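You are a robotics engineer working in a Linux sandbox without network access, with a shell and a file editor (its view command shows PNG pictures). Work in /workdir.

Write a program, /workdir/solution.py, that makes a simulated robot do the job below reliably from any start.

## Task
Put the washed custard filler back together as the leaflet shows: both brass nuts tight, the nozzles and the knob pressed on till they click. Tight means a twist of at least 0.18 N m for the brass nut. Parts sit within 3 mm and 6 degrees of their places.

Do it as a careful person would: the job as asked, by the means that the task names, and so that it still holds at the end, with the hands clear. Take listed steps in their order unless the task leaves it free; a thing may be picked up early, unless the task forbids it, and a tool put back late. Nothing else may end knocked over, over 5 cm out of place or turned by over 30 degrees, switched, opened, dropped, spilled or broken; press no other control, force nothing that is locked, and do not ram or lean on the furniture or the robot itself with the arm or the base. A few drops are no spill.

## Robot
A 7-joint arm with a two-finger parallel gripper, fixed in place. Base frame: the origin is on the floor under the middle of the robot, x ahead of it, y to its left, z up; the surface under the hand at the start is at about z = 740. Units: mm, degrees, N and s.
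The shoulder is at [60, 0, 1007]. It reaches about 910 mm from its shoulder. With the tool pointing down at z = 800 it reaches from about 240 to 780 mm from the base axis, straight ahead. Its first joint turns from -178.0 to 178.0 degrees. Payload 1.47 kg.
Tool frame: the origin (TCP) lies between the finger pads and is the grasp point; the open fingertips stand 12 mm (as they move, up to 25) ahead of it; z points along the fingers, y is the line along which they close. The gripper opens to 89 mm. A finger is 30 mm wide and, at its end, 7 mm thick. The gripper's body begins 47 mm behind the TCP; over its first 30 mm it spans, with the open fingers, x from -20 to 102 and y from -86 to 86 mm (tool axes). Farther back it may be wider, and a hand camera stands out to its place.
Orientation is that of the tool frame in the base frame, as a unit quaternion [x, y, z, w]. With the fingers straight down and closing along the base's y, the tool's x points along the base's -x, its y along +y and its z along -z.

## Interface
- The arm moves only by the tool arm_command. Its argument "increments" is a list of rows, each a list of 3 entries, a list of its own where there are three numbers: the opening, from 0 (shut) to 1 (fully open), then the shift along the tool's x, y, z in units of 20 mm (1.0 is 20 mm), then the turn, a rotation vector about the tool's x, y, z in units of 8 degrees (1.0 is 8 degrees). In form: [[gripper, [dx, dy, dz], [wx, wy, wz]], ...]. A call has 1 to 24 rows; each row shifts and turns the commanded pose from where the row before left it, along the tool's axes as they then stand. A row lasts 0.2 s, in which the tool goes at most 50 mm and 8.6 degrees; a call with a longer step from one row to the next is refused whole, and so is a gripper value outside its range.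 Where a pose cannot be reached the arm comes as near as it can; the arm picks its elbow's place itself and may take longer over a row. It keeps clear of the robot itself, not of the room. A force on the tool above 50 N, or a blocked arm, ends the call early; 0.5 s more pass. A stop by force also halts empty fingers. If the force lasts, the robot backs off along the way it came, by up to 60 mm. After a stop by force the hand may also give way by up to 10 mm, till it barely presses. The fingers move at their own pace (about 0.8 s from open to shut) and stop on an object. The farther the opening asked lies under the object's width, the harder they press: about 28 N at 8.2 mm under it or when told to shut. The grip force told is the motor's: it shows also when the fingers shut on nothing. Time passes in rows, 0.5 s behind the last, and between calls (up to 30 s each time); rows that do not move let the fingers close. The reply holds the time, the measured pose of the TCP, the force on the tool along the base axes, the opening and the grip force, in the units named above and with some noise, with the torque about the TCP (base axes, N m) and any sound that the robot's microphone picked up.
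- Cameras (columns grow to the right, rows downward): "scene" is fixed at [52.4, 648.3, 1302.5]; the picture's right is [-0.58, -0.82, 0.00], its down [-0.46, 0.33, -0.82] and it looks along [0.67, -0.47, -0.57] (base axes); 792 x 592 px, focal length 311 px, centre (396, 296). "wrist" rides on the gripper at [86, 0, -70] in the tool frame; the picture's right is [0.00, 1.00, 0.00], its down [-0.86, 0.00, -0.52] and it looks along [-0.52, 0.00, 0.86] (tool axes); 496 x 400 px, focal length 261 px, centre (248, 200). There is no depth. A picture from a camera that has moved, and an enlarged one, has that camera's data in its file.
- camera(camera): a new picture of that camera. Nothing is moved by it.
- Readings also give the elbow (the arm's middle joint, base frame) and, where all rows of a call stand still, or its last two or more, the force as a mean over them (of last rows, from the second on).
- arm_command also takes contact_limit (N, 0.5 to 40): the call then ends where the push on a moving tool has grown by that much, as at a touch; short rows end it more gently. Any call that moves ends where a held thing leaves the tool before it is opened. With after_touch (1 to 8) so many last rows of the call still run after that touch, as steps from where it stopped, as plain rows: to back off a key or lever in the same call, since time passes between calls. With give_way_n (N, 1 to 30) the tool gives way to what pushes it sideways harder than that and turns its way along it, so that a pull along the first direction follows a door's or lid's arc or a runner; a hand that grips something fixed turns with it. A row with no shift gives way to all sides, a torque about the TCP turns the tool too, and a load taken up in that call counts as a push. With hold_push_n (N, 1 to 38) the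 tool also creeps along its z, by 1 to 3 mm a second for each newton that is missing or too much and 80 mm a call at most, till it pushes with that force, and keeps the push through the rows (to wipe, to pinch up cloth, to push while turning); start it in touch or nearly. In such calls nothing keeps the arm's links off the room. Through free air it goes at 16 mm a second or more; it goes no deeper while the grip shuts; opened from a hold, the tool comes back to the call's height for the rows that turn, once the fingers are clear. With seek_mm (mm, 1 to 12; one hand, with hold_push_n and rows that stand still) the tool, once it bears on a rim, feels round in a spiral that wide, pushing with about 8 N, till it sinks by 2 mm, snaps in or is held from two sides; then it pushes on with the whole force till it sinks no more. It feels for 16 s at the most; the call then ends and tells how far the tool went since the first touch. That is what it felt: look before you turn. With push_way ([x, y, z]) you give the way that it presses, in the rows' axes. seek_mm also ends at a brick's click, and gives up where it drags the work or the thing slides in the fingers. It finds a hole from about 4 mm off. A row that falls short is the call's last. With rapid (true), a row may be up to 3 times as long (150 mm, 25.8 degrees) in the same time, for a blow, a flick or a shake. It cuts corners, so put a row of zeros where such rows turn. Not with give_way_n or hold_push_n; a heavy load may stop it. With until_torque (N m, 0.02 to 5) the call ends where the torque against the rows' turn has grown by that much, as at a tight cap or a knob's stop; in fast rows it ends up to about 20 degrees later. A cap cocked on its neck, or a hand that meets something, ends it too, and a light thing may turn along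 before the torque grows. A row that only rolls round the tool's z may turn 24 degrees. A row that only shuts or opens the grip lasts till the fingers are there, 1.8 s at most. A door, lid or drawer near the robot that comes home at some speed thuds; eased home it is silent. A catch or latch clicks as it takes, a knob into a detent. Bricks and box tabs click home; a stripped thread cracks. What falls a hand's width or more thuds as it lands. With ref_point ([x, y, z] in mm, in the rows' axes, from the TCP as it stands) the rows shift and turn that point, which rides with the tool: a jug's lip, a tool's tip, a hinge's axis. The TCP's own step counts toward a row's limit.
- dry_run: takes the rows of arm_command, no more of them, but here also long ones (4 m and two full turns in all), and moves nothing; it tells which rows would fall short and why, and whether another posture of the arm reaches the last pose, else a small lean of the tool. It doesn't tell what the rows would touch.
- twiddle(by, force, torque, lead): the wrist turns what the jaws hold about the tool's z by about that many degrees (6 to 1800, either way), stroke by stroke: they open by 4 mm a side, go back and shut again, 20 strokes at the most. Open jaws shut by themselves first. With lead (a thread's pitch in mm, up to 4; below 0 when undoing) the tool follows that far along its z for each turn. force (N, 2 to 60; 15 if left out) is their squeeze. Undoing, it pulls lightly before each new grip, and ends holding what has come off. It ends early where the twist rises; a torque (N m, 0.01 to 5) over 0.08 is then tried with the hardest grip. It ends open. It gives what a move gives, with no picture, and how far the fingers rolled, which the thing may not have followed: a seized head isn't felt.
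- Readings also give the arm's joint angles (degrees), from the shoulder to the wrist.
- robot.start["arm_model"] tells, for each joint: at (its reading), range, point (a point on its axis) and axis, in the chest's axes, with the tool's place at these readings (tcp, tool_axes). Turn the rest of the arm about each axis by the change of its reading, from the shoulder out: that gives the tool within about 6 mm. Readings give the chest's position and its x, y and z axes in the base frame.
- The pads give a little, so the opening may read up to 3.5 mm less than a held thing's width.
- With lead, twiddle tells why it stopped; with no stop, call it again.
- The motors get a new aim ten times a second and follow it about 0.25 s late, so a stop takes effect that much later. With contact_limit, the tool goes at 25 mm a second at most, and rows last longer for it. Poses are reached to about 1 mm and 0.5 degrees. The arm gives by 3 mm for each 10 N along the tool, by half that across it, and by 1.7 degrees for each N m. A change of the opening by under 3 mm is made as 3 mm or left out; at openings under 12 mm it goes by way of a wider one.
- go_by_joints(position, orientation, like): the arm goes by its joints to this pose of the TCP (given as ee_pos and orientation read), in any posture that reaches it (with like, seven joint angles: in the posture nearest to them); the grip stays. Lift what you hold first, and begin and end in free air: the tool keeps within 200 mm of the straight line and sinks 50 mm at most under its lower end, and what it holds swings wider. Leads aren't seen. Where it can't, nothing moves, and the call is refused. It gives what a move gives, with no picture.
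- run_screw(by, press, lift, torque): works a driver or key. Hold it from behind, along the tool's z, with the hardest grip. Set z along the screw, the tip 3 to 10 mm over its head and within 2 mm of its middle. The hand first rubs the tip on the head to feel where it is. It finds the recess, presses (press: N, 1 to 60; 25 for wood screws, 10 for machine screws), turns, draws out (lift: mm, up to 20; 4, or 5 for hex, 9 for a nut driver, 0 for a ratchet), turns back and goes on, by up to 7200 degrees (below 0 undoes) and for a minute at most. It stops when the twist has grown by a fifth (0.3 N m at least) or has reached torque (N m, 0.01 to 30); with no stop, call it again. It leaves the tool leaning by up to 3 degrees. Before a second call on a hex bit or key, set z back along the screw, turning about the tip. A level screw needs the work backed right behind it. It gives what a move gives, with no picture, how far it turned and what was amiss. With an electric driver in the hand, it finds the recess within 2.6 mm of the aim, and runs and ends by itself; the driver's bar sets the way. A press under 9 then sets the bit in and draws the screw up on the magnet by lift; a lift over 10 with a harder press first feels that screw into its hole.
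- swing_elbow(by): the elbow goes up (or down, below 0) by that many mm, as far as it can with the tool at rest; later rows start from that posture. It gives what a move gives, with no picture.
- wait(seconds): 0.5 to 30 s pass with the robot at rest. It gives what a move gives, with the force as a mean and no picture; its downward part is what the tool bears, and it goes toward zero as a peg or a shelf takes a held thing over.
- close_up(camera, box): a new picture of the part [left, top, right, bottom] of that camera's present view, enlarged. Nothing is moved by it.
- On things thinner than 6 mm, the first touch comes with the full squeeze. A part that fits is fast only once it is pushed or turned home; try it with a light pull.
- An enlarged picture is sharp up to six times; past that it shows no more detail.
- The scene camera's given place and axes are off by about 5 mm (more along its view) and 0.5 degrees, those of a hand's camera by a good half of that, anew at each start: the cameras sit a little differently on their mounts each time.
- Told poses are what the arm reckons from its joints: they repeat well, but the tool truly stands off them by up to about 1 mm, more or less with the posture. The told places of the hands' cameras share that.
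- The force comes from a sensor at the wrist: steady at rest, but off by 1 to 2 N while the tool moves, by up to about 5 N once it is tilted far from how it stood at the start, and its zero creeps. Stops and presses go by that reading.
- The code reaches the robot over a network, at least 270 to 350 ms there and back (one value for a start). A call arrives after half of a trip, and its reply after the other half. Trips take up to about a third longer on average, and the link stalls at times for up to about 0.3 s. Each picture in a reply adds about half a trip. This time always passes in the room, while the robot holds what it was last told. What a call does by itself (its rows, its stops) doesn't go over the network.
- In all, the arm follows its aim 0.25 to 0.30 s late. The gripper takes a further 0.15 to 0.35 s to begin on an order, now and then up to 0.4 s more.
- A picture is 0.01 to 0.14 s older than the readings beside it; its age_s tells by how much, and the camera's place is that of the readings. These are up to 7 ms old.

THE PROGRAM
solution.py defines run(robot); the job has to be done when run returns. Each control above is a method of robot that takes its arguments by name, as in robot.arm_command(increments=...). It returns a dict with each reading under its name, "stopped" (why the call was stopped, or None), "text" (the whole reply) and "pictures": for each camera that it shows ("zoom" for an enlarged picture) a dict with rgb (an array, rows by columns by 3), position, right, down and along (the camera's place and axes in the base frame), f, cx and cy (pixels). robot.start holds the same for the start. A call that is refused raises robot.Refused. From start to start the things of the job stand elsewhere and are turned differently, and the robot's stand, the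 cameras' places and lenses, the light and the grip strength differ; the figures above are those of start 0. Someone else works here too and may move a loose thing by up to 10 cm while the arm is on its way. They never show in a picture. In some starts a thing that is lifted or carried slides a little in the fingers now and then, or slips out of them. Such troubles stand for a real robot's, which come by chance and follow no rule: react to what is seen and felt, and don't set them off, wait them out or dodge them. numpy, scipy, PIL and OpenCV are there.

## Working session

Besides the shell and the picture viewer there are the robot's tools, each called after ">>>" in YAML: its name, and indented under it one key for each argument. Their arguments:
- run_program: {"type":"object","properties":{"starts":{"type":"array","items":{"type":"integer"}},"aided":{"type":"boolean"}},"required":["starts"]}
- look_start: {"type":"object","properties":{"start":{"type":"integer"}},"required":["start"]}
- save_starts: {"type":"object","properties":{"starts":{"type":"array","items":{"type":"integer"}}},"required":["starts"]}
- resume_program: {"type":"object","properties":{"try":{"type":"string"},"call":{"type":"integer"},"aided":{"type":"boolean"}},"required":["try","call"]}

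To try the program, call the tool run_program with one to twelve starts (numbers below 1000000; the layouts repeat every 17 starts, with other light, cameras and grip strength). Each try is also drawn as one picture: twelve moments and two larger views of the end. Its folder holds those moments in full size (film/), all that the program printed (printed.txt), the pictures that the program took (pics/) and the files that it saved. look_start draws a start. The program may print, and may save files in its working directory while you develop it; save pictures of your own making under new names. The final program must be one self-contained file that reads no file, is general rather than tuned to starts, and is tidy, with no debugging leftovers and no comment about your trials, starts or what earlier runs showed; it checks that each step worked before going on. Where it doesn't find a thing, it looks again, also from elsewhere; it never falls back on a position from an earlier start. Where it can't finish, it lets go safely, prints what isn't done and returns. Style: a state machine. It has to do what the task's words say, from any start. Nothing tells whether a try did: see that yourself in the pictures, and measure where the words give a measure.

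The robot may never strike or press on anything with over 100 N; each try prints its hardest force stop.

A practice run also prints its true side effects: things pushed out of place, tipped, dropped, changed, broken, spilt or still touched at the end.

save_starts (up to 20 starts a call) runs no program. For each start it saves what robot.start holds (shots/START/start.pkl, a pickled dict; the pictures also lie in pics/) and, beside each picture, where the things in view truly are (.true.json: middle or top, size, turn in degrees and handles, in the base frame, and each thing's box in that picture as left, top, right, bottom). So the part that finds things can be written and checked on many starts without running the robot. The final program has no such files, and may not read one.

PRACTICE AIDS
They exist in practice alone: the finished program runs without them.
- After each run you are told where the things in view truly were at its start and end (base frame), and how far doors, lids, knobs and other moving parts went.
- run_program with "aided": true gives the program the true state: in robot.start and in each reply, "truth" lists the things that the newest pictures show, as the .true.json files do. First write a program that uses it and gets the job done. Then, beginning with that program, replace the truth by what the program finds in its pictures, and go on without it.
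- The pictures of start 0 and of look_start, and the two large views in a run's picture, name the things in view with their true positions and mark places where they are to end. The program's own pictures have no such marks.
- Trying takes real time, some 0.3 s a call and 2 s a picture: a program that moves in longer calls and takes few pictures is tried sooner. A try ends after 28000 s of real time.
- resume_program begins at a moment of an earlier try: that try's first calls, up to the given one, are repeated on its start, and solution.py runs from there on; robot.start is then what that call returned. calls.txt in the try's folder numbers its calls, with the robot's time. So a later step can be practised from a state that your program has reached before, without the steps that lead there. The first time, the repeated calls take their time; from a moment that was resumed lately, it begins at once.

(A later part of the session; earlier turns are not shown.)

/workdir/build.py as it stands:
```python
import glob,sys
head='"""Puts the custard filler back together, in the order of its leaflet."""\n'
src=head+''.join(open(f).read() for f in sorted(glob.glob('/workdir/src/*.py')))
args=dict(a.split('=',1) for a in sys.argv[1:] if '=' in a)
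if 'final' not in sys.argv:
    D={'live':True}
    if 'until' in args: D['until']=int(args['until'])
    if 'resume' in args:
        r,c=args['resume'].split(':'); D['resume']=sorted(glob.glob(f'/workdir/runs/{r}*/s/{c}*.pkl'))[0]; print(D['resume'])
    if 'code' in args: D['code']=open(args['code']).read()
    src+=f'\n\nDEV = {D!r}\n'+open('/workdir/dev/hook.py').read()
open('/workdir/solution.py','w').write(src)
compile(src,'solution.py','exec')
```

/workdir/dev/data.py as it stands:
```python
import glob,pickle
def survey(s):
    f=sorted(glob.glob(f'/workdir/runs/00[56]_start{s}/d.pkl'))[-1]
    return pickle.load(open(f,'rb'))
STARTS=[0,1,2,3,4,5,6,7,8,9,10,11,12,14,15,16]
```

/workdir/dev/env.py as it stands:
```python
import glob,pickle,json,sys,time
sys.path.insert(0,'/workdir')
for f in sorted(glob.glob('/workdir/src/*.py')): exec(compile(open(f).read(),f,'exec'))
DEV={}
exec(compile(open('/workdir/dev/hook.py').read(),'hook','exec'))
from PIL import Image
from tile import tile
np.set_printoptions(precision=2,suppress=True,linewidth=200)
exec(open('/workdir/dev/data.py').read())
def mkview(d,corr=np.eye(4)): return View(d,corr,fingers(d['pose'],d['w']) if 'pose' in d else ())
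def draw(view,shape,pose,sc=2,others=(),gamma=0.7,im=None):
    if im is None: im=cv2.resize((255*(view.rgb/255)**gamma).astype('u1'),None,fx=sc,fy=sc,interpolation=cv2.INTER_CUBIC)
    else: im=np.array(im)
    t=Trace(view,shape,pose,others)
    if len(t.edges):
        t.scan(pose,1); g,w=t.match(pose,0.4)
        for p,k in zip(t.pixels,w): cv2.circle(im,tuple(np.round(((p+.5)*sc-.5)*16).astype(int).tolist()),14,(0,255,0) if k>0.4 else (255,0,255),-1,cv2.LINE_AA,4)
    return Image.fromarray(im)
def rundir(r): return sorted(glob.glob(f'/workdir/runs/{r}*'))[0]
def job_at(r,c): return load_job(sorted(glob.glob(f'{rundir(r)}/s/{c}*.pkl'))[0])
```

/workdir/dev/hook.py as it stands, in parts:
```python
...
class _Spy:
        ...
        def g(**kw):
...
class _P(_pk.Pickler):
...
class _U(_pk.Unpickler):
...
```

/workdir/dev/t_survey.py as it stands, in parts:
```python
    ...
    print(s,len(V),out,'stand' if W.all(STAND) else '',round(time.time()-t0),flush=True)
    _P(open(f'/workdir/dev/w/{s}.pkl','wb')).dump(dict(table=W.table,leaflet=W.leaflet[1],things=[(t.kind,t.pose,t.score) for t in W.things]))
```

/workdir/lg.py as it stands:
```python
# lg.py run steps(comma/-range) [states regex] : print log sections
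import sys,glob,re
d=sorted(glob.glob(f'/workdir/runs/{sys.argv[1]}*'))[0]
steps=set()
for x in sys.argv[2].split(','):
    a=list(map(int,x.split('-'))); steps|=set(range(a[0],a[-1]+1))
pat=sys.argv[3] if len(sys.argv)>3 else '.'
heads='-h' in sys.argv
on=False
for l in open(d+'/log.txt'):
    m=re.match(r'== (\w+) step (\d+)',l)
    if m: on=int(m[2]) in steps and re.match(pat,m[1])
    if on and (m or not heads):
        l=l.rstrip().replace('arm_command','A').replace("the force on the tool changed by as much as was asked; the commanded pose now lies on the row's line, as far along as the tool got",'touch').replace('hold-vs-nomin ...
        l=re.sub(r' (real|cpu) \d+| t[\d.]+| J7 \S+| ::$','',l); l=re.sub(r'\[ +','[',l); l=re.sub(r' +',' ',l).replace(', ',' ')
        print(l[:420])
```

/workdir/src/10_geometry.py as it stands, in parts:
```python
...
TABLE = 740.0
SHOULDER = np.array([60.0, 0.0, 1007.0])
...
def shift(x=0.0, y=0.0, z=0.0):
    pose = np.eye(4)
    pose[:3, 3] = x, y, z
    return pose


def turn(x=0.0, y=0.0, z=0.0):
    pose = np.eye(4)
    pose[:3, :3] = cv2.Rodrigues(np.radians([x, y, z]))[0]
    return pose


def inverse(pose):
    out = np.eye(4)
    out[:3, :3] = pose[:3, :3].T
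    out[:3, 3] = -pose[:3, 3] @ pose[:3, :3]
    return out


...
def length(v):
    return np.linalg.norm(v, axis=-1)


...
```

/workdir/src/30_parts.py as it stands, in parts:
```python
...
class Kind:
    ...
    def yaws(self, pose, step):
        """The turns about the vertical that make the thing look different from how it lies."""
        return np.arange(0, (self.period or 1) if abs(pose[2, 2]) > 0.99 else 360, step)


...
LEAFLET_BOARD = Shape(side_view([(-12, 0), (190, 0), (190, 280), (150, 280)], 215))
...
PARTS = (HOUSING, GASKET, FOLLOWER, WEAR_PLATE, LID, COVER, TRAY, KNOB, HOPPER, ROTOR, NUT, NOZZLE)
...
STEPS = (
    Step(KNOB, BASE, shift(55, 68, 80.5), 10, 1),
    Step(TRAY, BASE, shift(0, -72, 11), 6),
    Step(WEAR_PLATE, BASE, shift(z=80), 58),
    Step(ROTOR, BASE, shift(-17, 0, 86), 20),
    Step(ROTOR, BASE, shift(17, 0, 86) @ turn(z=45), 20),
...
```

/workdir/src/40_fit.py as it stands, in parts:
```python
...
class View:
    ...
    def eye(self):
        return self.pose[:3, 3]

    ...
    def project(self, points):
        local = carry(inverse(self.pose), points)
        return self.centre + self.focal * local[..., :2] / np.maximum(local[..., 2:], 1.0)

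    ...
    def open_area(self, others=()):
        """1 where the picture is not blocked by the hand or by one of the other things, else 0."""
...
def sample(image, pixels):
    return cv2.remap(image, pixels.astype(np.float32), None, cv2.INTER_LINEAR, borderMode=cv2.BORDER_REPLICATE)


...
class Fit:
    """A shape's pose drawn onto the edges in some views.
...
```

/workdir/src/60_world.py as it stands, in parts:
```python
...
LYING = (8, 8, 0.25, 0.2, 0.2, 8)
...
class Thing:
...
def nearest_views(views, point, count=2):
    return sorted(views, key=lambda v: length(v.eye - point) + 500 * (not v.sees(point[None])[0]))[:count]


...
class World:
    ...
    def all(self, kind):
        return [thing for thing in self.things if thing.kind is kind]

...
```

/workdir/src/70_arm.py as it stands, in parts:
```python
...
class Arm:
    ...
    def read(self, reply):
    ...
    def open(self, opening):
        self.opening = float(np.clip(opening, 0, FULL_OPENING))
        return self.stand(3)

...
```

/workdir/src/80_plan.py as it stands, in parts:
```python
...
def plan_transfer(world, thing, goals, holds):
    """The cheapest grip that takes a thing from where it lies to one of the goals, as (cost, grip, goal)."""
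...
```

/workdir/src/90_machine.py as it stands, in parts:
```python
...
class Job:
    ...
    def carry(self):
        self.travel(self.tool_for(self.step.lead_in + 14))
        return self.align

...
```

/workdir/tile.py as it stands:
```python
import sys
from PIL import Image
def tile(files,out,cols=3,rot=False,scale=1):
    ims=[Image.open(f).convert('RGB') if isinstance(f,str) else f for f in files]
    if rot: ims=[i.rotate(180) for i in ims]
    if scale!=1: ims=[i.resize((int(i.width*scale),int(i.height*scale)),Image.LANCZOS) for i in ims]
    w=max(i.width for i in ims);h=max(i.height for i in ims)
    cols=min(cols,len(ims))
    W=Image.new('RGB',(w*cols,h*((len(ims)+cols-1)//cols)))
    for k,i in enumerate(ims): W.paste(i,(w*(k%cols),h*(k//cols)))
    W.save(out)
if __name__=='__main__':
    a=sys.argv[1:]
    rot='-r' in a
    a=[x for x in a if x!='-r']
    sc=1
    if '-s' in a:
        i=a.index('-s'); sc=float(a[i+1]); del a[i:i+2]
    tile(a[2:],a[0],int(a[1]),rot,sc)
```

```bash
cd /workdir && for s in 1 6 11 15; do echo "-- $s"; grep -A19 "== take_stock" runs/011_start$s/log.txt | tail -19 | awk '{printf "%s | ", $0} END {print ""}' | sed 's/  */ /g' | cut -c1-1100; done; python3 - <<'E'
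exec(open('/workdir/dev/env.py').read())
T,D=survey(6)
print([(t['name'][:8],t['centre'],t.get('tilt')) for t in T])
E
```

```text
-- 1
 filler base 1.12 [448.12 10.3 806.94] -90 0 | pump housing 1.35 [539.76 189.07 747.39] -89 0 | pump gasket 1.6 [408.16 386.65 748.18] -88 2 | follower plate 1.67 [ 603.49 -337.44 764.58] -90 0 | wear plate 1.45 [317.38 383.26 752.66] -88 2 | hopper lid 1.72 [ 363.5 -346.85 752.46] -91 0 | pump cover 1.19 [517.13 436.75 758.37] -71 7 | drip tray 1.42 [ 355.44 -240.25 745.14] 3 0 | dose knob 1.5 [619.98 -56.3 744.45] -89 0 | hopper 1.27 [ 596.71 -177.83 795.62] -89 0 | hopper stand 1.2 [ 513.05 -164.71 745.05] -91 0 | lobe rotor 1.3 [437.73 206.56 746.46] -29 0 | lobe rotor 1.26 [304.03 -33.86 746.45] -15 0 | brass nut 1.24 [314.01 202.01 742.4 ] -85 0 | brass nut 1.23 [299.77 146.89 742.4 ] -66 0 | filling nozzle 1.3 [ 470.76 -240.26 742.27] -81 96 | filling nozzle 1.21 [ 376.62 -116.2 742.28] -107 96 | correction [0.74 2.18 9.54] [-0.04 -0.13 -0.07] | == choose step 11 wear plate call 32 t58.0 real 154 cpu 38 | 
-- 6
 filler base 0.93 [472.69 275.31 806.49] 134 0 | pump housing 1.39 [363.7 459.43 747.17] -65 0 | pump gasket 1.6 [204.2 547.58 748.13] -46 1 | follower plate 1.67 [652.78 395.99 764.06] -45 0 | wear plate 1.07 [139.78 484.88 755.26] 134 13 | hopper lid 1.66 [705. -60.92 751.96] -44 0 | pump cover 1.19 [197.01 679.88 752.43] -48 5 | drip tray 1.46 [583.24 20.78 744.74] 31 0 | dose knob 1.61 [362.94 164.46 743.94] -46 0 | hopper 1.02 [779.95 307.6 794.95] -48 0 | hopper stand 1.21 [656.32 209.6 744.55] -45 0 | lobe rotor 1.25 [247.3 373.36 745.95] -20 0 | lobe rotor 1.23 [310.65 327.21 746.01] -14 0 | brass nut 1.27 [187.04 348.83 741.98] -44 0 | brass nut 1.24 [321.57 225.48 741.98] -30 0 | filling nozzle 1.24 [577.97 111.74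 741.87] -49 96 | filling nozzle 1.23 [504.05 132.62 741.95] -25 96 | correction [ 1.44 -6.63 11.98] [-0.16 -0.05 -0.04] | == choose step 11 wear plate call 32 t60.0 real 159 cpu 37 | 
-- 11
 filler base 0.92 [378.1 338.63 807.04] -43 0 | pump housing 1.38 [304.84 542.22 747.71] -46 0 | pump gasket 1.61 [ 89.44 593.46 750.5 ] -40 1 | follower plate 1.68 [700.54 104.54 764.69] -45 0 | wear plate 1.45 [ 31.72 523.79 753.26] -39 1 | hopper lid 1.69 [607.61 -6.96 752.61] -45 0 | pump cover 1.18 [ 72.57 698.68 755.83] -30 7 | drip tray 1.46 [500.97 95.21 745.27] 32 0 | dose knob 1.64 [133.27 412.34 744.52] -44 0 | hopper 1.3 [591.14 440.14 795.76] -44 0 | hopper stand 1.22 [549.84 245.45 745.23] -45 0 | lobe rotor 1.27 [187.04 499.33 746.62] -39 0 | lobe rotor 1.22 [251.77 201.39 746.51] -27 0 | brass nut 1.35 [264.97 420.22 742.52] -45 0 | brass nut 1.28 [239.98 466.64 742.51] -26 0 | filling nozzle 1.18 [399.54 159.23 742.52] -67 96 | filling nozzle 1.17 [430.26 118.61 742.51] -45 96 | correction [-6.52 -2.22 7.31] [ 0.14 -0.38 -0.11] | == choose step 11 wear plate call 32 t57.5 real 157 cpu 37 | 
-- 15
 filler base 1.29 [402.6 303.25 806.01] -43 0 | pump housing 1.41 [297.69 469.12 746.45] -47 0 | pump gasket 1.65 [130.96 555.81 748.3 ] 134 1 | follower plate 1.7 [784.51 91.98 763.63] -46 0 | wear plate 1.49 [ 65.62 493.15 751.48] 134 2 | hopper lid 1.77 [618.6 -64.77 751.62] -45 0 | pump cover 1.26 [195.52 616.73 758.78] 135 11 | drip tray 1.55 [530.56 66.77 744.28] 50 0 | dose knob 1.63 [255.34 345.54 743.5 ] -44 0 | hopper 1.33 [688.74 312.3 794.82] -44 0 | hopper stand 1.3 [586.66 211.13 744.18] -45 0 | lobe rotor 1.31 [214.94 281.16 745.45] -6 0 | lobe rotor 1.3 [262.65 209.04 745.47] 28 0 | brass nut 1.38 [194.08 391.38 741.46] -48 0 | brass nut 1.29 [158.43 320.05 741.45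] -45 0 | filling nozzle 1.26 [452.61 147.76 741.41] -49 96 | filling nozzle 1.21 [447.86 68.09 741.43] -45 96 | correction [-0.84 -1.13 -1.18] [-0.01 -0.02 0.03] | == choose step 11 wear plate call 32 t59.6 real 157 cpu 36 | 
[('custard ', [473.0, 276.0, 809.0], 0), ('wear pla', [138.0, 484.0, 756.0], 0), ('pump gas', [203.0, 546.0, 755.0], 0), ('pump cov', [197.0, 678.0, 759.0], 6), ('pump hou', [362.0, 458.0, 752.0], 90), ('lobe rot', [246.0, 372.0, 751.0], 0), ('lobe rot', [309.0, 326.0, 751.0], 0), ('hopper', [777.0, 307.0, 800.0], 0), ('follower', [650.0, 395.0, 769.0], 0), ('hopper l', [703.0, -60.0, 757.0], 0), ('drip tra', [582.0, 21.0, 750.0], 0), ('brass nu', [320.0, 225.0, 747.0], 0), ('filling ', [502.0, 132.0, 747.0], 96), ('brass nu', [187.0, 348.0, 747.0], 0), ('filling ', [576.0, 112.0, 747.0], 96), ('dose kno', [362.0, 164.0, 749.0], 0)]
```

```bash
cd /workdir && cat >> dev/env.py <<'E'
def world_of(s):
    d=_U(open(f'/workdir/dev/w/{s}.pkl','rb')).load(); W=World.__new__(World)
    W.table,W.leaflet,W.floor=d['table'],(LEAFLET_BOARD,d['leaflet']),TABLE
    W.things=[Thing(*t) for t in d['things']]
    return W
def birdseye(views,W,h=752,cell=1.25,half=(560,300)):
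    x,y=np.meshgrid(np.arange(-half[0],half[0],cell),np.arange(half[1],-half[1],-cell)); P=carry(W.table,np.stack([x,y,0*x],-1)); P[...,2]=h
    tot=0;ws=1e-9
    for v in views:
        px=v.project(P); w=(sample(v.open_area(),px)>0.99)*((v.eye[2]-h)/length(P-v.eye))**60+0.
        tot=tot+w[...,None]*sample(v.rgb,px); ws=ws+w
    ws=ws-1e-9+1e-300
    im=(255*(tot/ws[...,None]/255)**0.7).astype('u1').copy()
    for t in W.things:
        p=carry(inverse(W.table)@t.pose,t.kind.shape.skin); c=np.stack([(p[:,0]+half[0])/cell,(half[1]-p[:,1])/cell],1)
        cv2.polylines(im,[cv2.convexHull(c.astype(np.int32))],True,(0,255,0),1)
    r=carry(inverse(W.table),SHOULDER); cv2.putText(im,f'robot {r[0]:.0f} {r[1]:.0f}',(5,15),0,0.5,(255,255,0))
    return Image.fromarray(im)
E
python3 - <<'E'
exec(open('/workdir/dev/env.py').read())
ims=[]
for s in (6,8,9,16):
    T,D=survey(s); V=[mkview(d) for d in D if d['tag']=='survey']
    ims.append(birdseye(V,world_of(s),cell=1.4))
tile(ims,'/tmp/a.png',2)
E
```

```text
(no output)
```

View /tmp/a.png

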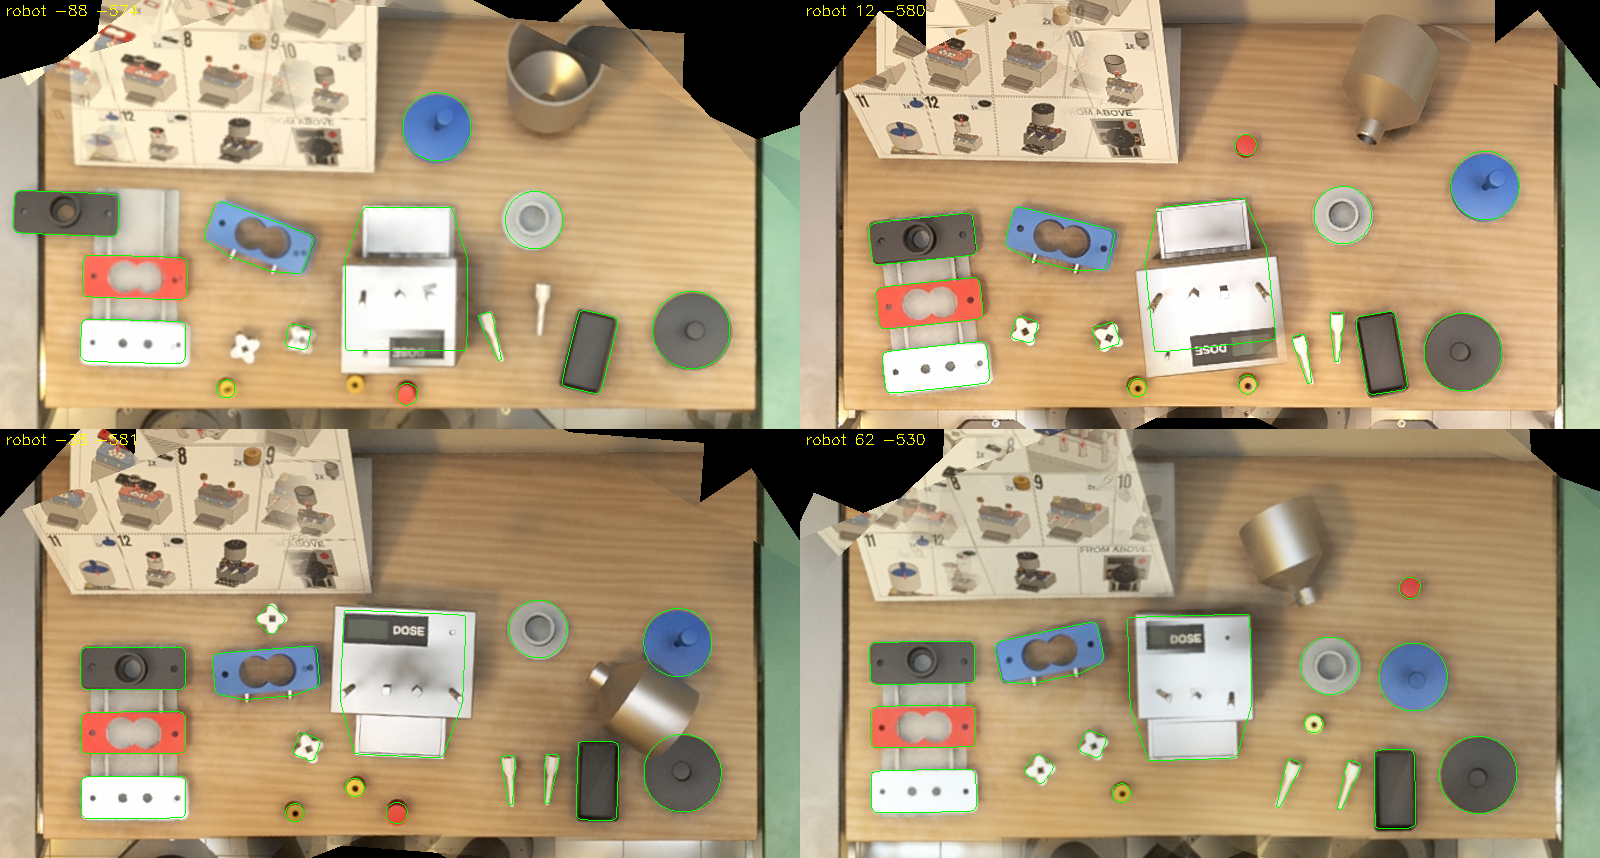

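```bash
cd /workdir && cat > dev/fill.py <<'E'
exec(open('/workdir/dev/env.py').read())
for s in (0,6,8,9,11,16):
    W=world_of(s); T,D=survey(s); V=[mkview(d) for d in D if d['tag']=='survey']
    for k in PARTS:
        for t in T:
            if t['name'].endswith(k.name) and all(length((g.middle-t['centre'])[:2])>14 for g in W.all(k)):
                c=np.array(t['centre']); vs=nearest_views(V,c); best=None
                for rest in k.rests:
                    for yaw in k.yaws(rest,15):
                        f=Fit(vs,k.shape,shift(c[0],c[1],TABLE)@turn(z=yaw)@rest,LYING,8)
                        if best is None or f.score>best.score: best=f
                W.things.append(Thing(k,best.pose,best.score)); print(s,k.name,round(best.score,2),W.things[-1].middle-c,best.pose[:3,2])
    _P(open(f'/workdir/dev/w/{s}.pkl','wb')).dump(dict(table=W.table,leaflet=W.leaflet[1],things=[(t.kind,t.pose,t.score) for t in W.things]))
E
python3 dev/fill.py
cat > dev/t_plan.py <<'E'
exec(open('/workdir/dev/env.py').read())
for s in map(int,sys.argv[1:]):
    W=world_of(s); out=[]; t0=time.time()
    for i,st in enumerate(STEPS):
        host=W.all(st.host)[0]
        loose=[t for t in W.all(st.kind) if not t.mounted]
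        if not loose: out.append('  ?  '); continue
        goals=[host.pose@st.seat@sp for sp in st.kind.spins]
        (c,g,goal),t=min(((plan_transfer(W,t,goals,t.kind.grips),t) for t in loose),key=lambda p:p[0][0])
        out.append(f'{c:5.1f}')
        t.pose,t.mounted=goal if goal is not None else goals[0],True
    print(f'{s:2d}',*out,round(time.time()-t0),flush=True)
E
(python3 dev/t_plan.py 0 1 2 3 4 5 6 7 > /tmp/s1.txt 2>&1 &) ; python3 dev/t_plan.py 8 9 10 11 12 14 15 16 > /tmp/s2.txt 2>&1; sleep 5; echo "    knob  tray  wear rotor rotor hous. gask. cover   nut   nut  nozz  nozz  hopp  foll   lid"; cat /tmp/s1.txt /tmp/s2.txt
```

```text
0 brass nut 0.67 [-0.62 -0.98  0.02] [-0.  0.  1.]
6 hopper 0.35 [2.72 0.47 0.21] [-0.  0.  1.]
6 lobe rotor 0.3 [-3.27 -3.79  0.06] [ 0. -0.  1.]
6 brass nut 0.24 [-1.74  0.14 -0.01] [-0. -0.  1.]
6 filling nozzle 0.34 [-2.8  -2.34 -0.23] [-0.73 -0.67 -0.1 ]
8 hopper 0.58 [ 2.45 -0.54  1.34] [0.91 0.4  0.  ]
9 hopper 0.55 [ 1.85 -0.18 -0.05] [ 0.18 -0.98  0.  ]
11 filling nozzle 0.28 [ 0.77 -7.95 -0.06] [-0.77 -0.63 -0.11]
16 hopper 0.45 [-2.55 -0.31  0.6 ] [ 0.39  0.92 -0.  ]
    knob  tray  wear rotor rotor hous. gask. cover   nut   nut  nozz  nozz  hopp  foll   lid
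 0   0.8   0.5   0.6   0.1   0.5   0.8   0.6   0.1   0.0   0.1   0.1   0.1   0.0   0.0   0.0 1
 1   0.1   0.6   0.7   0.1   0.7   1.3   0.6   0.1   0.0   0.0   0.8   4.5   0.0   0.0   0.0 1
 2   0.2   0.6   0.6   0.4   0.4   1.1   0.6   0.0   0.0   0.8   0.1   0.2   0.7   0.6   0.0 1
 3   0.0   0.5   0.7   0.1   0.4   0.9   0.6   0.1   0.0   0.4   0.1   0.1   1.7   1.7   0.0 1
 4   0.0   0.5   0.6   0.1   0.5   0.8   0.6   1.3   0.0   0.0   0.2   0.4   0.0   0.0   0.0 1
 5   1.0   0.4   0.6   0.1   0.5   0.7   0.9   0.7   0.0   0.0   0.0   0.1   0.0   1.1   0.0 1
 6   0.6   0.4   0.7   0.1   0.7   0.6   0.6   0.1   0.0   2.2   1.4   inf   1.2   0.7   0.0 1
 7   0.6   0.5   0.7   0.1   1.4   1.1   0.7   0.1   0.0   0.8   0.0   0.1   1.2   2.3   0.0 1
 8   0.0   0.5   0.6   0.2   0.9   0.6   0.6   0.1   0.3   1.0   1.9   2.1   inf   0.6   0.0 1
 9   0.0   0.7   0.7   0.3   2.2   0.9   0.7   0.0   0.0   0.1   0.1   0.1   2.9   0.6   0.0 1
10   0.0   1.4   0.4   0.1   0.5   0.7   0.5   1.4   0.0   0.0   0.0   4.0   0.0   0.0   0.0 1
11   0.0   0.5   0.7   0.1   0.5   3.9   1.1   0.8   0.0   inf   0.1   0.1   0.0   0.0   0.0 1
12   0.1   0.5   0.6   0.1   0.5   0.8   0.5   1.4   0.0   0.0   0.1   0.0   0.0   0.0   0.0 1
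14   0.4   0.4   0.5   0.1   0.5   0.6   0.5   0.7   0.0   1.4   0.0   0.1   0.0   0.0   0.0 1
15   0.0   0.5   0.6   0.2   0.6   0.8   0.6   0.1   0.0   0.0   0.1   0.1   0.1   0.6   0.0 1
16   0.0   0.5   0.5   0.1   0.5   0.7   0.5   0.0   0.0   0.0   0.0   0.0   inf   0.0   0.0 1
```

```bash
cd /workdir && echo "job.steps=[STEPS[i] for i in (2,5,10,11)]" > /tmp/c.py && python3 build.py code=/tmp/c.py
```

```text
(no output)
```

>>> run_program:
  starts: [13,25,32,19]

```text
start 13: the program ran to its end; ended at 222 s after 108 calls; force stops 0; side effects: none; picture: runs/012_start13/film.png
truly, at the start (base frame, mm): custard filler base middle [371.0, 415.0, 809.0], turned -42.0 degrees; wear plate middle [34.0, 592.0, 756.0], turned -37.0 degrees; pump gasket middle [89.0, 664.0, 755.0], turned -37.0 degrees; pump cover middle [106.0, 733.0, 765.0], turned -37.0 degrees; pump housing middle [236.0, 563.0, 752.0], turned -38.0 degrees; lobe rotor middle [213.0, 347.0, 751.0], turned -88.0 degrees; lobe rotor middle [201.0, 440.0, 751.0], turned -52.0 degrees; hopper middle [622.0, 408.0, 800.0], turned 174.0 degrees; follower plate middle [682.0, 216.0, 769.0], turned -68.0 degrees; hopper lid middle [599.0, 25.0, 757.0], turned -144.0 degrees; drip tray middle [533.0, 158.0, 750.0], turned 10.0 degrees; brass nut middle [306.0, 259.0, 747.0], turned -160.0 degrees; filling nozzle middle [377.0, 193.0, 747.0], turned -57.0 degrees; brass nut middle [35.0, 461.0, 747.0], turned -169.0 degrees; filling nozzle middle [470.0, 244.0, 747.0], turned -45.0 degrees; dose knob middle [445.0, 296.0, 749.0], turned 29.0 degrees
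truly, at the end (base frame, mm): custard filler base middle [371.0, 415.0, 809.0], turned -42.0 degrees; wear plate middle [374.0, 418.0, 823.0], turned -42.0 degrees; pump gasket middle [89.0, 664.0, 755.0], turned -37.0 degrees; pump cover middle [106.0, 733.0, 765.0], turned -37.0 degrees; pump housing middle [370.0, 414.0, 838.0], turned -42.0 degrees; lobe rotor middle [213.0, 347.0, 751.0], turned -88.0 degrees; lobe rotor middle [201.0, 440.0, 751.0], turned -52.0 degrees; hopper middle [622.0, 408.0, 800.0], turned 174.0 degrees; follower plate middle [682.0, 216.0, 769.0], turned -68.0 degrees; hopper lid middle [599.0, 25.0, 757.0], turned -144.0 degrees; drip tray middle [533.0, 158.0, 750.0], turned 10.0 degrees; brass nut middle [306.0, 259.0, 747.0], turned -160.0 degrees; filling nozzle middle [309.0, 391.0, 838.0], turned -42.0 degrees; brass nut middle [35.0, 461.0, 747.0], turned -169.0 degrees; filling nozzle middle [353.0, 350.0, 838.0], turned -42.0 degrees; dose knob middle [445.0, 296.0, 749.0], turned 29.0 degrees
left 0 t 221.1 real 579 cpu 43

start 25: the program ran to its end; ended at 281 s after 130 calls; force stops 1, the hardest at 51 N; side effects: none; picture: runs/012_start25/film.png
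truly, at the start (base frame, mm): custard filler base middle [409.0, 350.0, 809.0], turned 141.0 degrees; wear plate middle [49.0, 527.0, 756.0], turned -39.0 degrees; pump gasket middle [105.0, 597.0, 755.0], turned -39.0 degrees; pump cover middle [162.0, 667.0, 765.0], turned -39.0 degrees; pump housing middle [293.0, 528.0, 752.0], turned -59.0 degrees; lobe rotor middle [248.0, 391.0, 751.0], turned 110.0 degrees; lobe rotor middle [174.0, 477.0, 751.0], turned -17.0 degrees; hopper middle [745.0, 339.0, 791.0], turned 114.0 degrees; follower plate middle [770.0, 164.0, 769.0], turned 13.0 degrees; hopper lid middle [584.0, 22.0, 757.0], turned 133.0 degrees; drip tray middle [502.0, 101.0, 750.0], turned 55.0 degrees; brass nut middle [340.0, 203.0, 747.0], turned -45.0 degrees; filling nozzle middle [419.0, 170.0, 747.0], turned -32.0 degrees; brass nut middle [228.0, 309.0, 747.0], turned -63.0 degrees; filling nozzle middle [473.0, 159.0, 747.0], turned -45.0 degrees; dose knob middle [574.0, 440.0, 749.0], turned 66.0 degrees
truly, at the end (base frame, mm): custard filler base middle [409.0, 350.0, 809.0], turned 141.0 degrees; wear plate middle [406.0, 347.0, 823.0], turned 141.0 degrees; pump gasket middle [105.0, 597.0, 755.0], turned -39.0 degrees; pump cover middle [162.0, 667.0, 765.0], turned -39.0 degrees; pump housing middle [271.0, 518.0, 752.0], turned -59.0 degrees; lobe rotor middle [248.0, 391.0, 751.0], turned 110.0 degrees; lobe rotor middle [174.0, 477.0, 751.0], turned -17.0 degrees; hopper middle [745.0, 339.0, 791.0], turned 114.0 degrees; follower plate middle [770.0, 164.0, 769.0], turned 13.0 degrees; hopper lid middle [584.0, 22.0, 757.0], turned 133.0 degrees; drip tray middle [497.0, 107.0, 750.0], turned 56.0 degrees; brass nut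 middle [340.0, 203.0, 747.0], turned -45.0 degrees; filling nozzle middle [493.0, 377.0, 761.0], turned -59.0 degrees; brass nut middle [228.0, 309.0, 747.0], turned -63.0 degrees; filling nozzle middle [469.0, 158.0, 747.0], turned -43.0 degrees; dose knob middle [574.0, 440.0, 749.0], turned 66.0 degrees
left 0 t 280.5 real 493 cpu 44

start 32: the program ran to its end; ended at 246 s after 122 calls; force stops 0; side effects: none; picture: runs/012_start32/film.png
truly, at the start (base frame, mm): custard filler base middle [403.0, 303.0, 809.0], turned -43.0 degrees; wear plate middle [65.0, 490.0, 756.0], turned -46.0 degrees; pump gasket middle [130.0, 552.0, 755.0], turned -46.0 degrees; pump cover middle [195.0, 614.0, 765.0], turned -46.0 degrees; pump housing middle [296.0, 465.0, 752.0], turned -47.0 degrees; lobe rotor middle [260.0, 207.0, 751.0], turned -151.0 degrees; lobe rotor middle [213.0, 279.0, 751.0], turned 174.0 degrees; hopper middle [685.0, 310.0, 800.0], turned 133.0 degrees; follower plate middle [780.0, 90.0, 769.0], turned 108.0 degrees; hopper lid middle [616.0, -66.0, 757.0], turned -8.0 degrees; drip tray middle [528.0, 65.0, 750.0], turned 50.0 degrees; brass nut middle [157.0, 317.0, 747.0], turned 73.0 degrees; filling nozzle middle [450.0, 146.0, 747.0], turned -49.0 degrees; brass nut middle [193.0, 389.0, 747.0], turned 149.0 degrees; filling nozzle middle [446.0, 67.0, 747.0], turned -45.0 degrees; dose knob middle [254.0, 342.0, 749.0], turned -110.0 degrees
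truly, at the end (base frame, mm): custard filler base middle [403.0, 303.0, 809.0], turned -43.0 degrees; wear plate middle [406.0, 307.0, 823.0], turned 137.0 degrees; pump gasket middle [130.0, 552.0, 755.0], turned -46.0 degrees; pump cover middle [195.0, 614.0, 765.0], turned -46.0 degrees; pump housing middle [401.0, 302.0, 838.0], turned -43.0 degrees; lobe rotor middle [260.0, 207.0, 751.0], turned -151.0 degrees; lobe rotor middle [213.0, 279.0, 751.0], turned 174.0 degrees; hopper middle [685.0, 310.0, 800.0], turned 133.0 degrees; follower plate middle [780.0, 90.0, 769.0], turned 108.0 degrees; hopper lid middle [616.0, -66.0, 757.0], turned -8.0 degrees; drip tray middle [528.0, 65.0, 750.0], turned 50.0 degrees; brass nut middle [157.0, 317.0, 747.0], turned 73.0 degrees; filling nozzle middle [330.0, 283.0, 760.0], turned -43.0 degrees; brass nut middle [193.0, 389.0, 747.0], turned 149.0 degrees; filling nozzle middle [383.0, 239.0, 838.0], turned -43.0 degrees; dose knob middle [254.0, 342.0, 749.0], turned -110.0 degrees
left 0 t 245.7 real 556 cpu 43

start 19: the program ran to its end; ended at 243 s after 111 calls; force stops 0; side effects: none; picture: runs/012_start19/film.png
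truly, at the start (base frame, mm): custard filler base middle [546.0, -30.0, 809.0], turned -90.0 degrees; wear plate middle [405.0, 330.0, 756.0], turned -94.0 degrees; pump gasket middle [495.0, 323.0, 755.0], turned -94.0 degrees; pump cover middle [594.0, 356.0, 765.0], turned -77.0 degrees; pump housing middle [607.0, 150.0, 752.0], turned -79.0 degrees; lobe rotor middle [426.0, 105.0, 751.0], turned 170.0 degrees; lobe rotor middle [407.0, 165.0, 751.0], turned -92.0 degrees; hopper middle [775.0, -198.0, 800.0], turned -77.0 degrees; follower plate middle [654.0, -391.0, 769.0], turned 58.0 degrees; hopper lid middle [462.0, -424.0, 757.0], turned 92.0 degrees; drip tray middle [469.0, -311.0, 750.0], turned 8.0 degrees; brass nut middle [409.0, -1.0, 747.0], turned -67.0 degrees; filling nozzle middle [444.0, -154.0, 747.0], turned -86.0 degrees; brass nut middle [488.0, 194.0, 747.0], turned -22.0 degrees; filling nozzle middle [463.0, -223.0, 747.0], turned -73.0 degrees; dose knob middle [396.0, -53.0, 749.0], turned 83.0 degrees
truly, at the end (base frame, mm): custard filler base middle [546.0, -30.0, 809.0], turned -90.0 degrees; wear plate middle [550.0, -30.0, 823.0], turned 90.0 degrees; pump gasket middle [495.0, 323.0, 755.0], turned -94.0 degrees; pump cover middle [594.0, 356.0, 765.0], turned -77.0 degrees; pump housing middle [544.0, -30.0, 838.0], turned -90.0 degrees; lobe rotor middle [426.0, 105.0, 751.0], turned 170.0 degrees; lobe rotor middle [407.0, 165.0, 751.0], turned -92.0 degrees; hopper middle [775.0, -198.0, 800.0], turned -77.0 degrees; follower plate middle [654.0, -391.0, 769.0], turned 58.0 degrees; hopper lid middle [462.0, -424.0, 757.0], turned 92.0 degrees; drip tray middle [469.0, -311.0, 750.0], turned 8.0 degrees; brass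 nut middle [409.0, -1.0, 747.0], turned -67.0 degrees; filling nozzle middle [486.0, 0.0, 838.0], turned -90.0 degrees; brass nut middle [488.0, 194.0, 747.0], turned -22.0 degrees; filling nozzle middle [486.0, -60.0, 838.0], turned -90.0 degrees; dose knob middle [396.0, -53.0, 749.0], turned 83.0 degrees
left 0 t 242.2 real 605 cpu 43
```

```bash
cd /workdir && python3 lg.py 012_start13 13-14 'pick|align|insert|press|release|verify' | cut -c1-330
```

```text
== pick step 13 filling nozzle call 66
 #67 A[3] p[389.6 201.6 792.1] F[-0.5 0.3 0.6] T[-0.06 -0.06 -0.05] w31.6 g0.0
 #68 A[5] {cl: 6} p[390.0 202.5 767.4] F[-0.4 0.4 0.4] T[-0.07 -0.06 -0.04] w31.6 g0.0
 #69 A[3] p[390.0 202.5 767.5] F[-0.02 0.39 0.48] T[-0.05 -0.02 -0.03] w17.6 g26.8
 #70 A[3] p[389.6 201.3 803.0] F[0.1 0.1 0.0] T[-0.02 0.01 -0.03] w17.6 g27.0
 fit NOZZLE v[71] score 0.74 n215 at [374.93 191.28 783.38] moved [-0.14 -0.37 -0.09] [0.23 -0.45 -0.16]
 fit NOZZLE v[71] score 0.74 n215 at [374.82 191.2 783.2 ] moved [-0.24 -0.45 -0.28] [0.15 -0.53 -0.18]
== align step 13 filling nozzle call 72 H [-1.73 0.26 -1.27] [-0.07 0.5 0.15] to-seat [-0.38 0.02 26.43] [0.25 -0.07 -0.23]
 fit NOZZLE v[73] score 0.77 n228 at [288.88 370.23 838.25] moved [-0.05 -0.06 -0.02] [0.08 0.02 0.03]
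 fit NOZZLE v[73] score 0.76 n215 at [288.8 370.14 838.13] moved [-0.12 -0.16 -0.14] [0.03 0.04 0. ]
 fit BASE v[74] score 0.70 n288 at [370.16 414.14 810.27] moved [0.53 -0.5 0.16] [0.06 -0.04 -0.1 ]
 fit HOUSING v[75] score 0.79 n337 at [369.03 413.45 839.93] moved [0. 0.66 0.67] [-0.09 -0.02 0.07]
 #76 A[2] p[309.8 392.6 857.5] F[-0.1 0.4 0.4] T[-0.07 -0.02 -0.02] w17.6 g26.2
== insert step 13 filling nozzle call 76 H [-1.83 0.29 -1.27] [0. 0.55 0.13] to-seat [0.48 0.49 16.49] [-0.07 -0.01 -0.15]
 #77 A[8] {cl: 6} p[316.6 400.2 856.8] F[0.0 -0.2 -0.2] T[0.06 -0.06 -0.01] w17.6 g26.7 :: row 7: touch
 #78 A[4] {cl: 6} p[316.9 400.5 856.8] F[-0.2 -0.1 -0.3] T[0.01 -0.06 -0.02] w17.6 g27.3 :: row 3: touch
== press step 13 filling nozzle call 78 H [-1.83 0.29 -1.27] [0. 0.55 0.13] to-seat [0.41 -0.3 5.87] [-0.07 -0.01 -0.15]
 #79 A[6] {'hold_push_n': 10 'push_way': [1.0 0.0 -0.01] 'seek_mm': 3} p[320.3 403.3 857.2] F[-5.99 -4.77 0.91] T[-0.08 -0.06 -0.03] w17.6 g26.9 :: the tool went since the first touch: [2.8 2.1 0.2] | heard: snap | row 6: it sank and bears again or is held from two sides; the commanded pose is now the measured one
 fit NOZZLE v[80] score 0.80 n151 at [306.81 388.47 839.7 ] moved [0.19 0.22 0.05] [-0.12 0.12 -0.01]
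 fit NOZZLE v[80] score 0.81 n151 at [307.78 389.54 840.75] moved [1.16 1.28 1.11] [0.15 -0.09 -0. ]
 #81 A[12] {'hold_push_n': 15 'push_way': [1.0 0.0 -0.01]} p[321.2 404.8 856.9] F[-9.35 -10.59 6.09] T[-0.13 0.02 -0.06] w17.6 g27.1
 fit NOZZLE v[82] score 0.81 n147 at [307.82 389.65 840.05] moved [0.15 0.13 -0. ] [0.43 -0.38 -0.04]
 fit NOZZLE v[82] score 0.82 n147 at [308.7 390.62 840.96] moved [1.03 1.1 0.91] [0.79 -0.69 -0.02]
 #83 A[6] {'hold_push_n': 1 'push_way': [1.0 0.0 -0.01]} p[321.1 404.6 856.8] F[-1.78 -1.35 0.41] T[-0.05 -0.03 -0.05] w17.6 g27.1
== release step 13 filling nozzle call 83 H [-1.48 0.31 -1.45] [0.02 0.95 0.17] to-seat [0.35 -0.35 -0.14] [-0.75 0.19 -1.4 ]
 #84 A[3] p[321.1 404.5 856.8] F[-0.39 0.22 -0.21] T[-0.04 -0.05 -0.02] w31.6 g0.1
 #85 A[3] p[320.9 404.1 916.7] F[-0.5 0.5 0.0] T[-0.08 -0.07 -0.02] w31.6 g0.1
== verify step 13 filling nozzle call 85
 fit NOZZLE v[86] score 0.79 n184 at [307.4 390.1 839.23] moved [-0.06 -0.3 -0.26] [0.75 1.2 0.05]
== pick step 14 filling nozzle call 88
 #89 A[3] p[480.6 254.3 793.9] F[0.4 0.3 0.2] T[-0.07 0.04 -0.03] w31.6 g0.1
 #90 A[6] {cl: 6} p[480.3 254.6 768.5] F[-0.3 0.3 0.6] T[-0.05 -0.04 -0.04] w31.6 g0.1
 #91 A[3] p[480.1 254.5 768.3] F[-0.32 0.32 0.3] T[-0.07 -0.06 -0.04] w17.6 g27.0
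 #92 A[3] p[479.8 254.4 803.9] F[0.1 0.2 -0.1] T[-0.04 0.0 -0.04] w17.6 g27.0
 fit NOZZLE v[93] score 0.76 n235 at [468.48 242.25 783.52] moved [-0.09 -0.86 -0.1 ] [0.36 -0.44 0.56]
 fit NOZZLE v[93] score 0.76 n235 at [468.41 242.18 783.37] moved [-0.16 -0.94 -0.25] [0.41 -0.46 0.57]
== align step 14 filling nozzle call 94 H [-0.81 0.37 -0.43] [0.01 0.57 -0.56] to-seat [-0.45 0.02 26.89] [0.36 -0.09 0.04]
 fit NOZZLE v[95] score 0.75 n235 at [333.29 329.76 838.84] moved [-0.09 -0.08 -0.02] [-0.09 0.11 0. ]
 fit NOZZLE v[95] score 0.75 n234 at [333.19 329.65 838.7 ] moved [-0.18 -0.2 -0.16] [-0.16 0.15 -0.01]
 fit BASE v[96] score 0.72 n279 at [369.86 414.37 810.43] moved [-0.3 0.23 0.16] [0.03 0.05 0.18]
 fit HOUSING v[97] score 0.79 n300 at [369.64 413.36 840.25] moved [0.89 -0.3 0.17] [0.05 0.07 -0.1 ]
 #98 A[2] p[353.8 351.7 857.5] F[-0.4 0.2 0.3] T[-0.03 -0.07 -0.02] w17.6 g26.5
== insert step 14 filling nozzle call 98 H [-0.89 0.37 -0.36] [0.02 0.43 -0.57] to-seat [0.13 -0.54 16.48] [0.25 -0.16 0.17]
 #99 A[8] {cl: 6} p[360.9 359.7 857.6] F[-0.2 0.0 0.0] T[-0.01 -0.05 -0.04] w17.6 g26.6 :: row 7: touch
 #100 A[3] {cl: 6} p[361.3 360.0 857.7] F[-0.2 0.2 0.6] T[-0.05 -0.04 -0.03] w17.6 g26.7 :: row 3: touch
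== press step 14 filling nozzle call 100 H [-0.89 0.37 -0.36] [0.02 0.43 -0.57] to-seat [0.07 -0.58 5.45] [-0.26 -0.06 0.19]
 #101 A[6] {'hold_push_n': 10 'push_way': [1.0 -0.01 -0.01] 'seek_mm': 3} p[364.2 363.0 857.9] F[-4.75 -4.43 1.62] T[-0.07 -0.03 -0.03] w17.6 g27.2 :: the tool went since the first touch: [2.9 2.8 0.1] | heard: snap | row 6: it sank and bears again or is held from two sides; the commanded pose is now the measured one
 fit NOZZLE v[102] score 0.79 n148 at [351.65 349.22 839.7 ] moved [0.17 0.22 0.04] [-0.17 0.11 -0.12]
 fit NOZZLE v[102] score 0.80 n148 at [352.42 350.05 840.56] moved [0.94 1.05 0.9 ] [-0. -0.12 -0.13]
 #103 A[12] {'hold_push_n': 15 'push_way': [1.0 -0.01 -0.01]} p[364.8 363.9 857.8] F[-9.56 -11.06 6.87] T[-0.14 0.0 0.02] w17.6 g27.2
 fit NOZZLE v[104] score 0.80 n146 at [351.87 349.62 839.78] moved [0.03 0.16 -0.01] [0.47 -0.48 -0.22]
 fit NOZZLE v[104] score 0.81 n147 at [352.62 350.42 840.55] moved [0.78 0.96 0.76] [0.78 -0.84 -0.23]
 #105 A[6] {'hold_push_n': 1 'push_way': [1.0 -0.01 -0.01]} p[364.6 363.7 857.7] F[-1.66 -1.28 0.83] T[-0.08 -0.04 0.01] w17.6 g27.2
== release step 14 filling nozzle call 105 H [-0.63 0.34 -0.54] [-0.05 0.91 -0.23] to-seat [-0.15 -0.52 0.32] [-0.54 -0.36 -0.58]
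 #106 A[3] p[364.6 363.7 857.7] F[-0.43 0.28 0.33] T[-0.05 -0.09 -0.03] w31.6 g0.0
 #107 A[3] p[364.7 363.6 918.2] F[0.1 0.2 0.2] T[-0.04 0.0 -0.02] w31.6 g0.1
== verify step 14 filling nozzle call 107
 fit NOZZLE v[108] score 0.79 n183 at [351.74 349.83 839.04] moved [-0.79 -0.05 -0.66] [0.5 0.3 -0.39]
```

```bash
cd /workdir && python3 lg.py 012_start25 12 'approach|pick' | cut -c1-260;  python3 lg.py 012_start32 13 'pick|align|insert|press' | cut -c1-300; cat runs/012_start25/printed.txt
```

```text
== approach step 12 pump housing call 50
 #51 A[24] p[298.4 530.4 909.6] F[0.0 0.1 -0.6] T[-0.03 -0.01 0.0] w72.0 g0.0
 #52 A[3] p[298.5 530.4 846.4] F[-0.1 0.3 -0.6] T[-0.03 -0.01 0.01] w72.0 g0.1
 fit HOUSING v[53] score 0.78 n579 at [293.5 526.97 753.18] moved [0.92 0.16 0.78] [-0.09 0.02 0.03]
 fit HOUSING v[53] score 0.79 n578 at [293.45 527.03 753.51] moved [0.86 0.22 1.11] [-0.06 0.24 0.02]
== pick step 12 pump housing call 53
 #54 A[3] p[299.4 531.0 792.7] F[-0.4 0.5 0.0] T[-0.07 -0.06 0.0] w72.0 g0.0
 #55 A[6] {cl: 6} p[299.4 531.1 781.9] F[-0.4 -0.6 1.2] T[-0.07 0.04 0.02] w72.0 g0.7 :: row 5: touch
 #56 A[3] p[299.5 532.9 788.4] F[-1.35 -0.57 7.11] T[-0.09 -0.03 -0.03] w0.0 g18.0
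 #57 A[3] p[299.4 531.4 814.6] F[-0.1 0.3 0.1] T[-0.05 -0.02 0.0] w0.0 g19.7 :: row 3: the held thing left the tool; the commanded pose is now the measured one
 fit HOUSING v[58] score 0.08 n368 at [295.79 525.83 779.42] moved [0.71 -0.16 -0.04] [-0.1 -0.01 -0.77]
 fit HOUSING v[58] score 0.11 n391 at [292.93 529.54 779.54] moved [-2.15 3.55 0.07] [-1.3 -0.7 -5.73]
== pick step 13 filling nozzle call 72
 #73 A[3] p[463.2 155.6 793.8] F[0.2 0.0 0.4] T[-0.02 0.05 0.02] w31.5 g0.1
 #74 A[6] {cl: 6} p[463.6 155.6 768.1] F[0.6 -0.4 0.1] T[0.06 0.08 0.02] w31.9 g0.0
 #75 A[3] p[463.5 155.8 768.3] F[0.56 -0.42 0.16] T[0.03 0.04 0.02] w17.9 g21.5
 #76 A[3] p[463.0 154.8 803.5] F[0.2 0.1 0.2] T[-0.01 0.04 0.01] w17.9 g21.7
 fit NOZZLE v[77] score 0.68 n234 at [449.97 144.61 783. ] moved [-0.64 -0.4 -0.11] [0.55 -0. -0.37]
 fit NOZZLE v[77] score 0.71 n235 at [449.57 144.26 782.49] moved [-1.04 -0.74 -0.62] [1.51 1.02 -0.24]
== align step 13 filling nozzle call 78 H [-0.63 0.13 -0.24] [0.37 0.36 0.42] to-seat [-0.3 0.26 27.71] [-0.09 0.02 0.03]
 fit NOZZLE v[79] score 0.33 n234 at [321.12 260.13 838.68] moved [0.11 0.2 0.1 ] [-0.24 0.25 0.21]
 fit NOZZLE v[79] score 0.44 n214 at [320.4 259.32 840.96] moved [-0.61 -0.61 2.38] [3.3 -2.74 0.01]
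 fit BASE v[80] score 0.28 n289 at [403.87 302.32 809.85] moved [0.38 -0.66 -0.02] [0.01 0. 0. ]
 fit HOUSING v[81] score 0.10 n301 at [402.07 301.68 838.86] moved [-0.67 0.68 0.03] [-0. -0. 0.03]
 #82 A[2] p[342.8 282.3 853.3] F[0.6 -0.5 -0.2] T[0.06 0.08 0.0] w17.9 g22.3
== insert step 13 filling nozzle call 82 H [-2.95 0.21 -3.9 ] [0.65 4.64 0.41] to-seat [0.48 0.13 16.9 ] [-0.16 -0.01 0.02]
 #83 A[8] {cl: 6} p[354.4 294.4 853.7] F[-1.1 -2.8 1.0] T[0.08 0.02 -0.05] w17.9 g21.9
== press step 13 filling nozzle call 83 H [-2.95 0.21 -3.9 ] [0.65 4.64 0.41] to-seat [0.61 0.43 0.09] [-0.01 -0.22 -0.03]
 #84 A[12] {'hold_push_n': 15 'push_way': [1.0 0.01 -0.08]} p[354.5 294.6 853.5] F[-9.21 -11.48 5.74] T[0.29 -0.23 -0.23] w17.9 g21.6
 fit NOZZLE v[85] score 0.04 n147 at [340.34 279.9 838.8 ] moved [-0.06 -0.18 0.03] [0.02 -0.02 -0.05]
 fit NOZZLE v[85] score 0.10 n129 at [341.85 281.53 836. ] moved [1.46 1.46 -2.78] [-1.22 1.32 -0.08]
 #86 A[6] {'hold_push_n': 1 'push_way': [1.0 0.01 -0.08]} p[353.8 294.7 853.3] F[-1.36 -2.02 0.87] T[0.05 -0.07 -0.02] w17.9 g21.8
 #87 A[3] p[353.9 294.7 853.4] F[-0.41 -0.56 0.33] T[0.05 0.01 0.01] w25.8 g0.0
 #88 A[4] p[334.0 273.3 856.5] F[0.3 -0.3 -0.2] T[0.04 0.05 0.02] w25.8 g0.0
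 #89 A[3] p[334.2 273.4 856.5] F[0.39 -0.21 -0.16] T[0.02 0.06 0.01] w0.0 g17.2
 fit NOZZLE v[90] score 0.07 n105 at [338.06 278.08 838.8 ] moved [-0.8 -0.38 0.1 ] [0.12 -0.09 0.5 ]
 fit NOZZLE v[90] score 0.13 n121 at [338.02 277.62 839.96] moved [-0.84 -0.84 1.26] [1.43 -1.42 -0.11]
 #91 A[12] {'hold_push_n': 20 'push_way': [1.0 0.01 -0.08]} p[347.2 286.8 855.0] F[-9.32 -10.82 2.96] T[0.34 -0.24 -0.07] w0.0 g18.2
 fit NOZZLE v[92] score 0.15 n72 at [351.15 291.42 838.47] moved [0.14 0.24 -0.02] [0.02 -0.01 0.13]
 fit NOZZLE v[92] score 0.15 n71 at [351.25 291.47 838.46] moved [0.24 0.29 -0.03] [0.18 -0.14 0.33]
 #93 A[12] {'hold_push_n': 26 'push_way': [1.0 0.01 -0.08]} p[347.2 286.8 854.8] F[-17.13 -19.63 6.21] T[0.48 -0.41 -0.1] w0.0 g18.1
 fit NOZZLE v[94] score 0.16 n72 at [351.08 291.39 838.35] moved [-0.15 -0.06 0.01] [0.04 -0.03 0.15]
 fit NOZZLE v[94] score 0.15 n68 at [351.2 291.46 838.49] moved [-0.02 0.02 0.15] [0.11 -0.08 0.3 ]
 #95 A[12] {'hold_push_n': 34 'push_way': [1.0 0.01 -0.08]} p[347.3 287.0 854.6] F[-22.63 -25.52 9.76] T[0.62 -0.59 -0.13] w0.0 g18.4
 fit NOZZLE v[96] score 0.15 n71 at [350.99 291.43 838.31] moved [-0.16 -0.1 0.01] [-0.02 0. 0.12]
 fit NOZZLE v[96] score 0.15 n73 at [350.91 291.3 838.35] moved [-0.24 -0.22 0.04] [-0.23 0.2 0.24]
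 #97 A[6] {'hold_push_n': 1 'push_way': [1.0 0.01 -0.08]} p[345.5 285.9 856.7] F[-2.96 -4.49 -0.32] T[-0.02 0.02 -0.01] w0.0 g17.6
left 0 t 280.5 real 493 cpu 44
```

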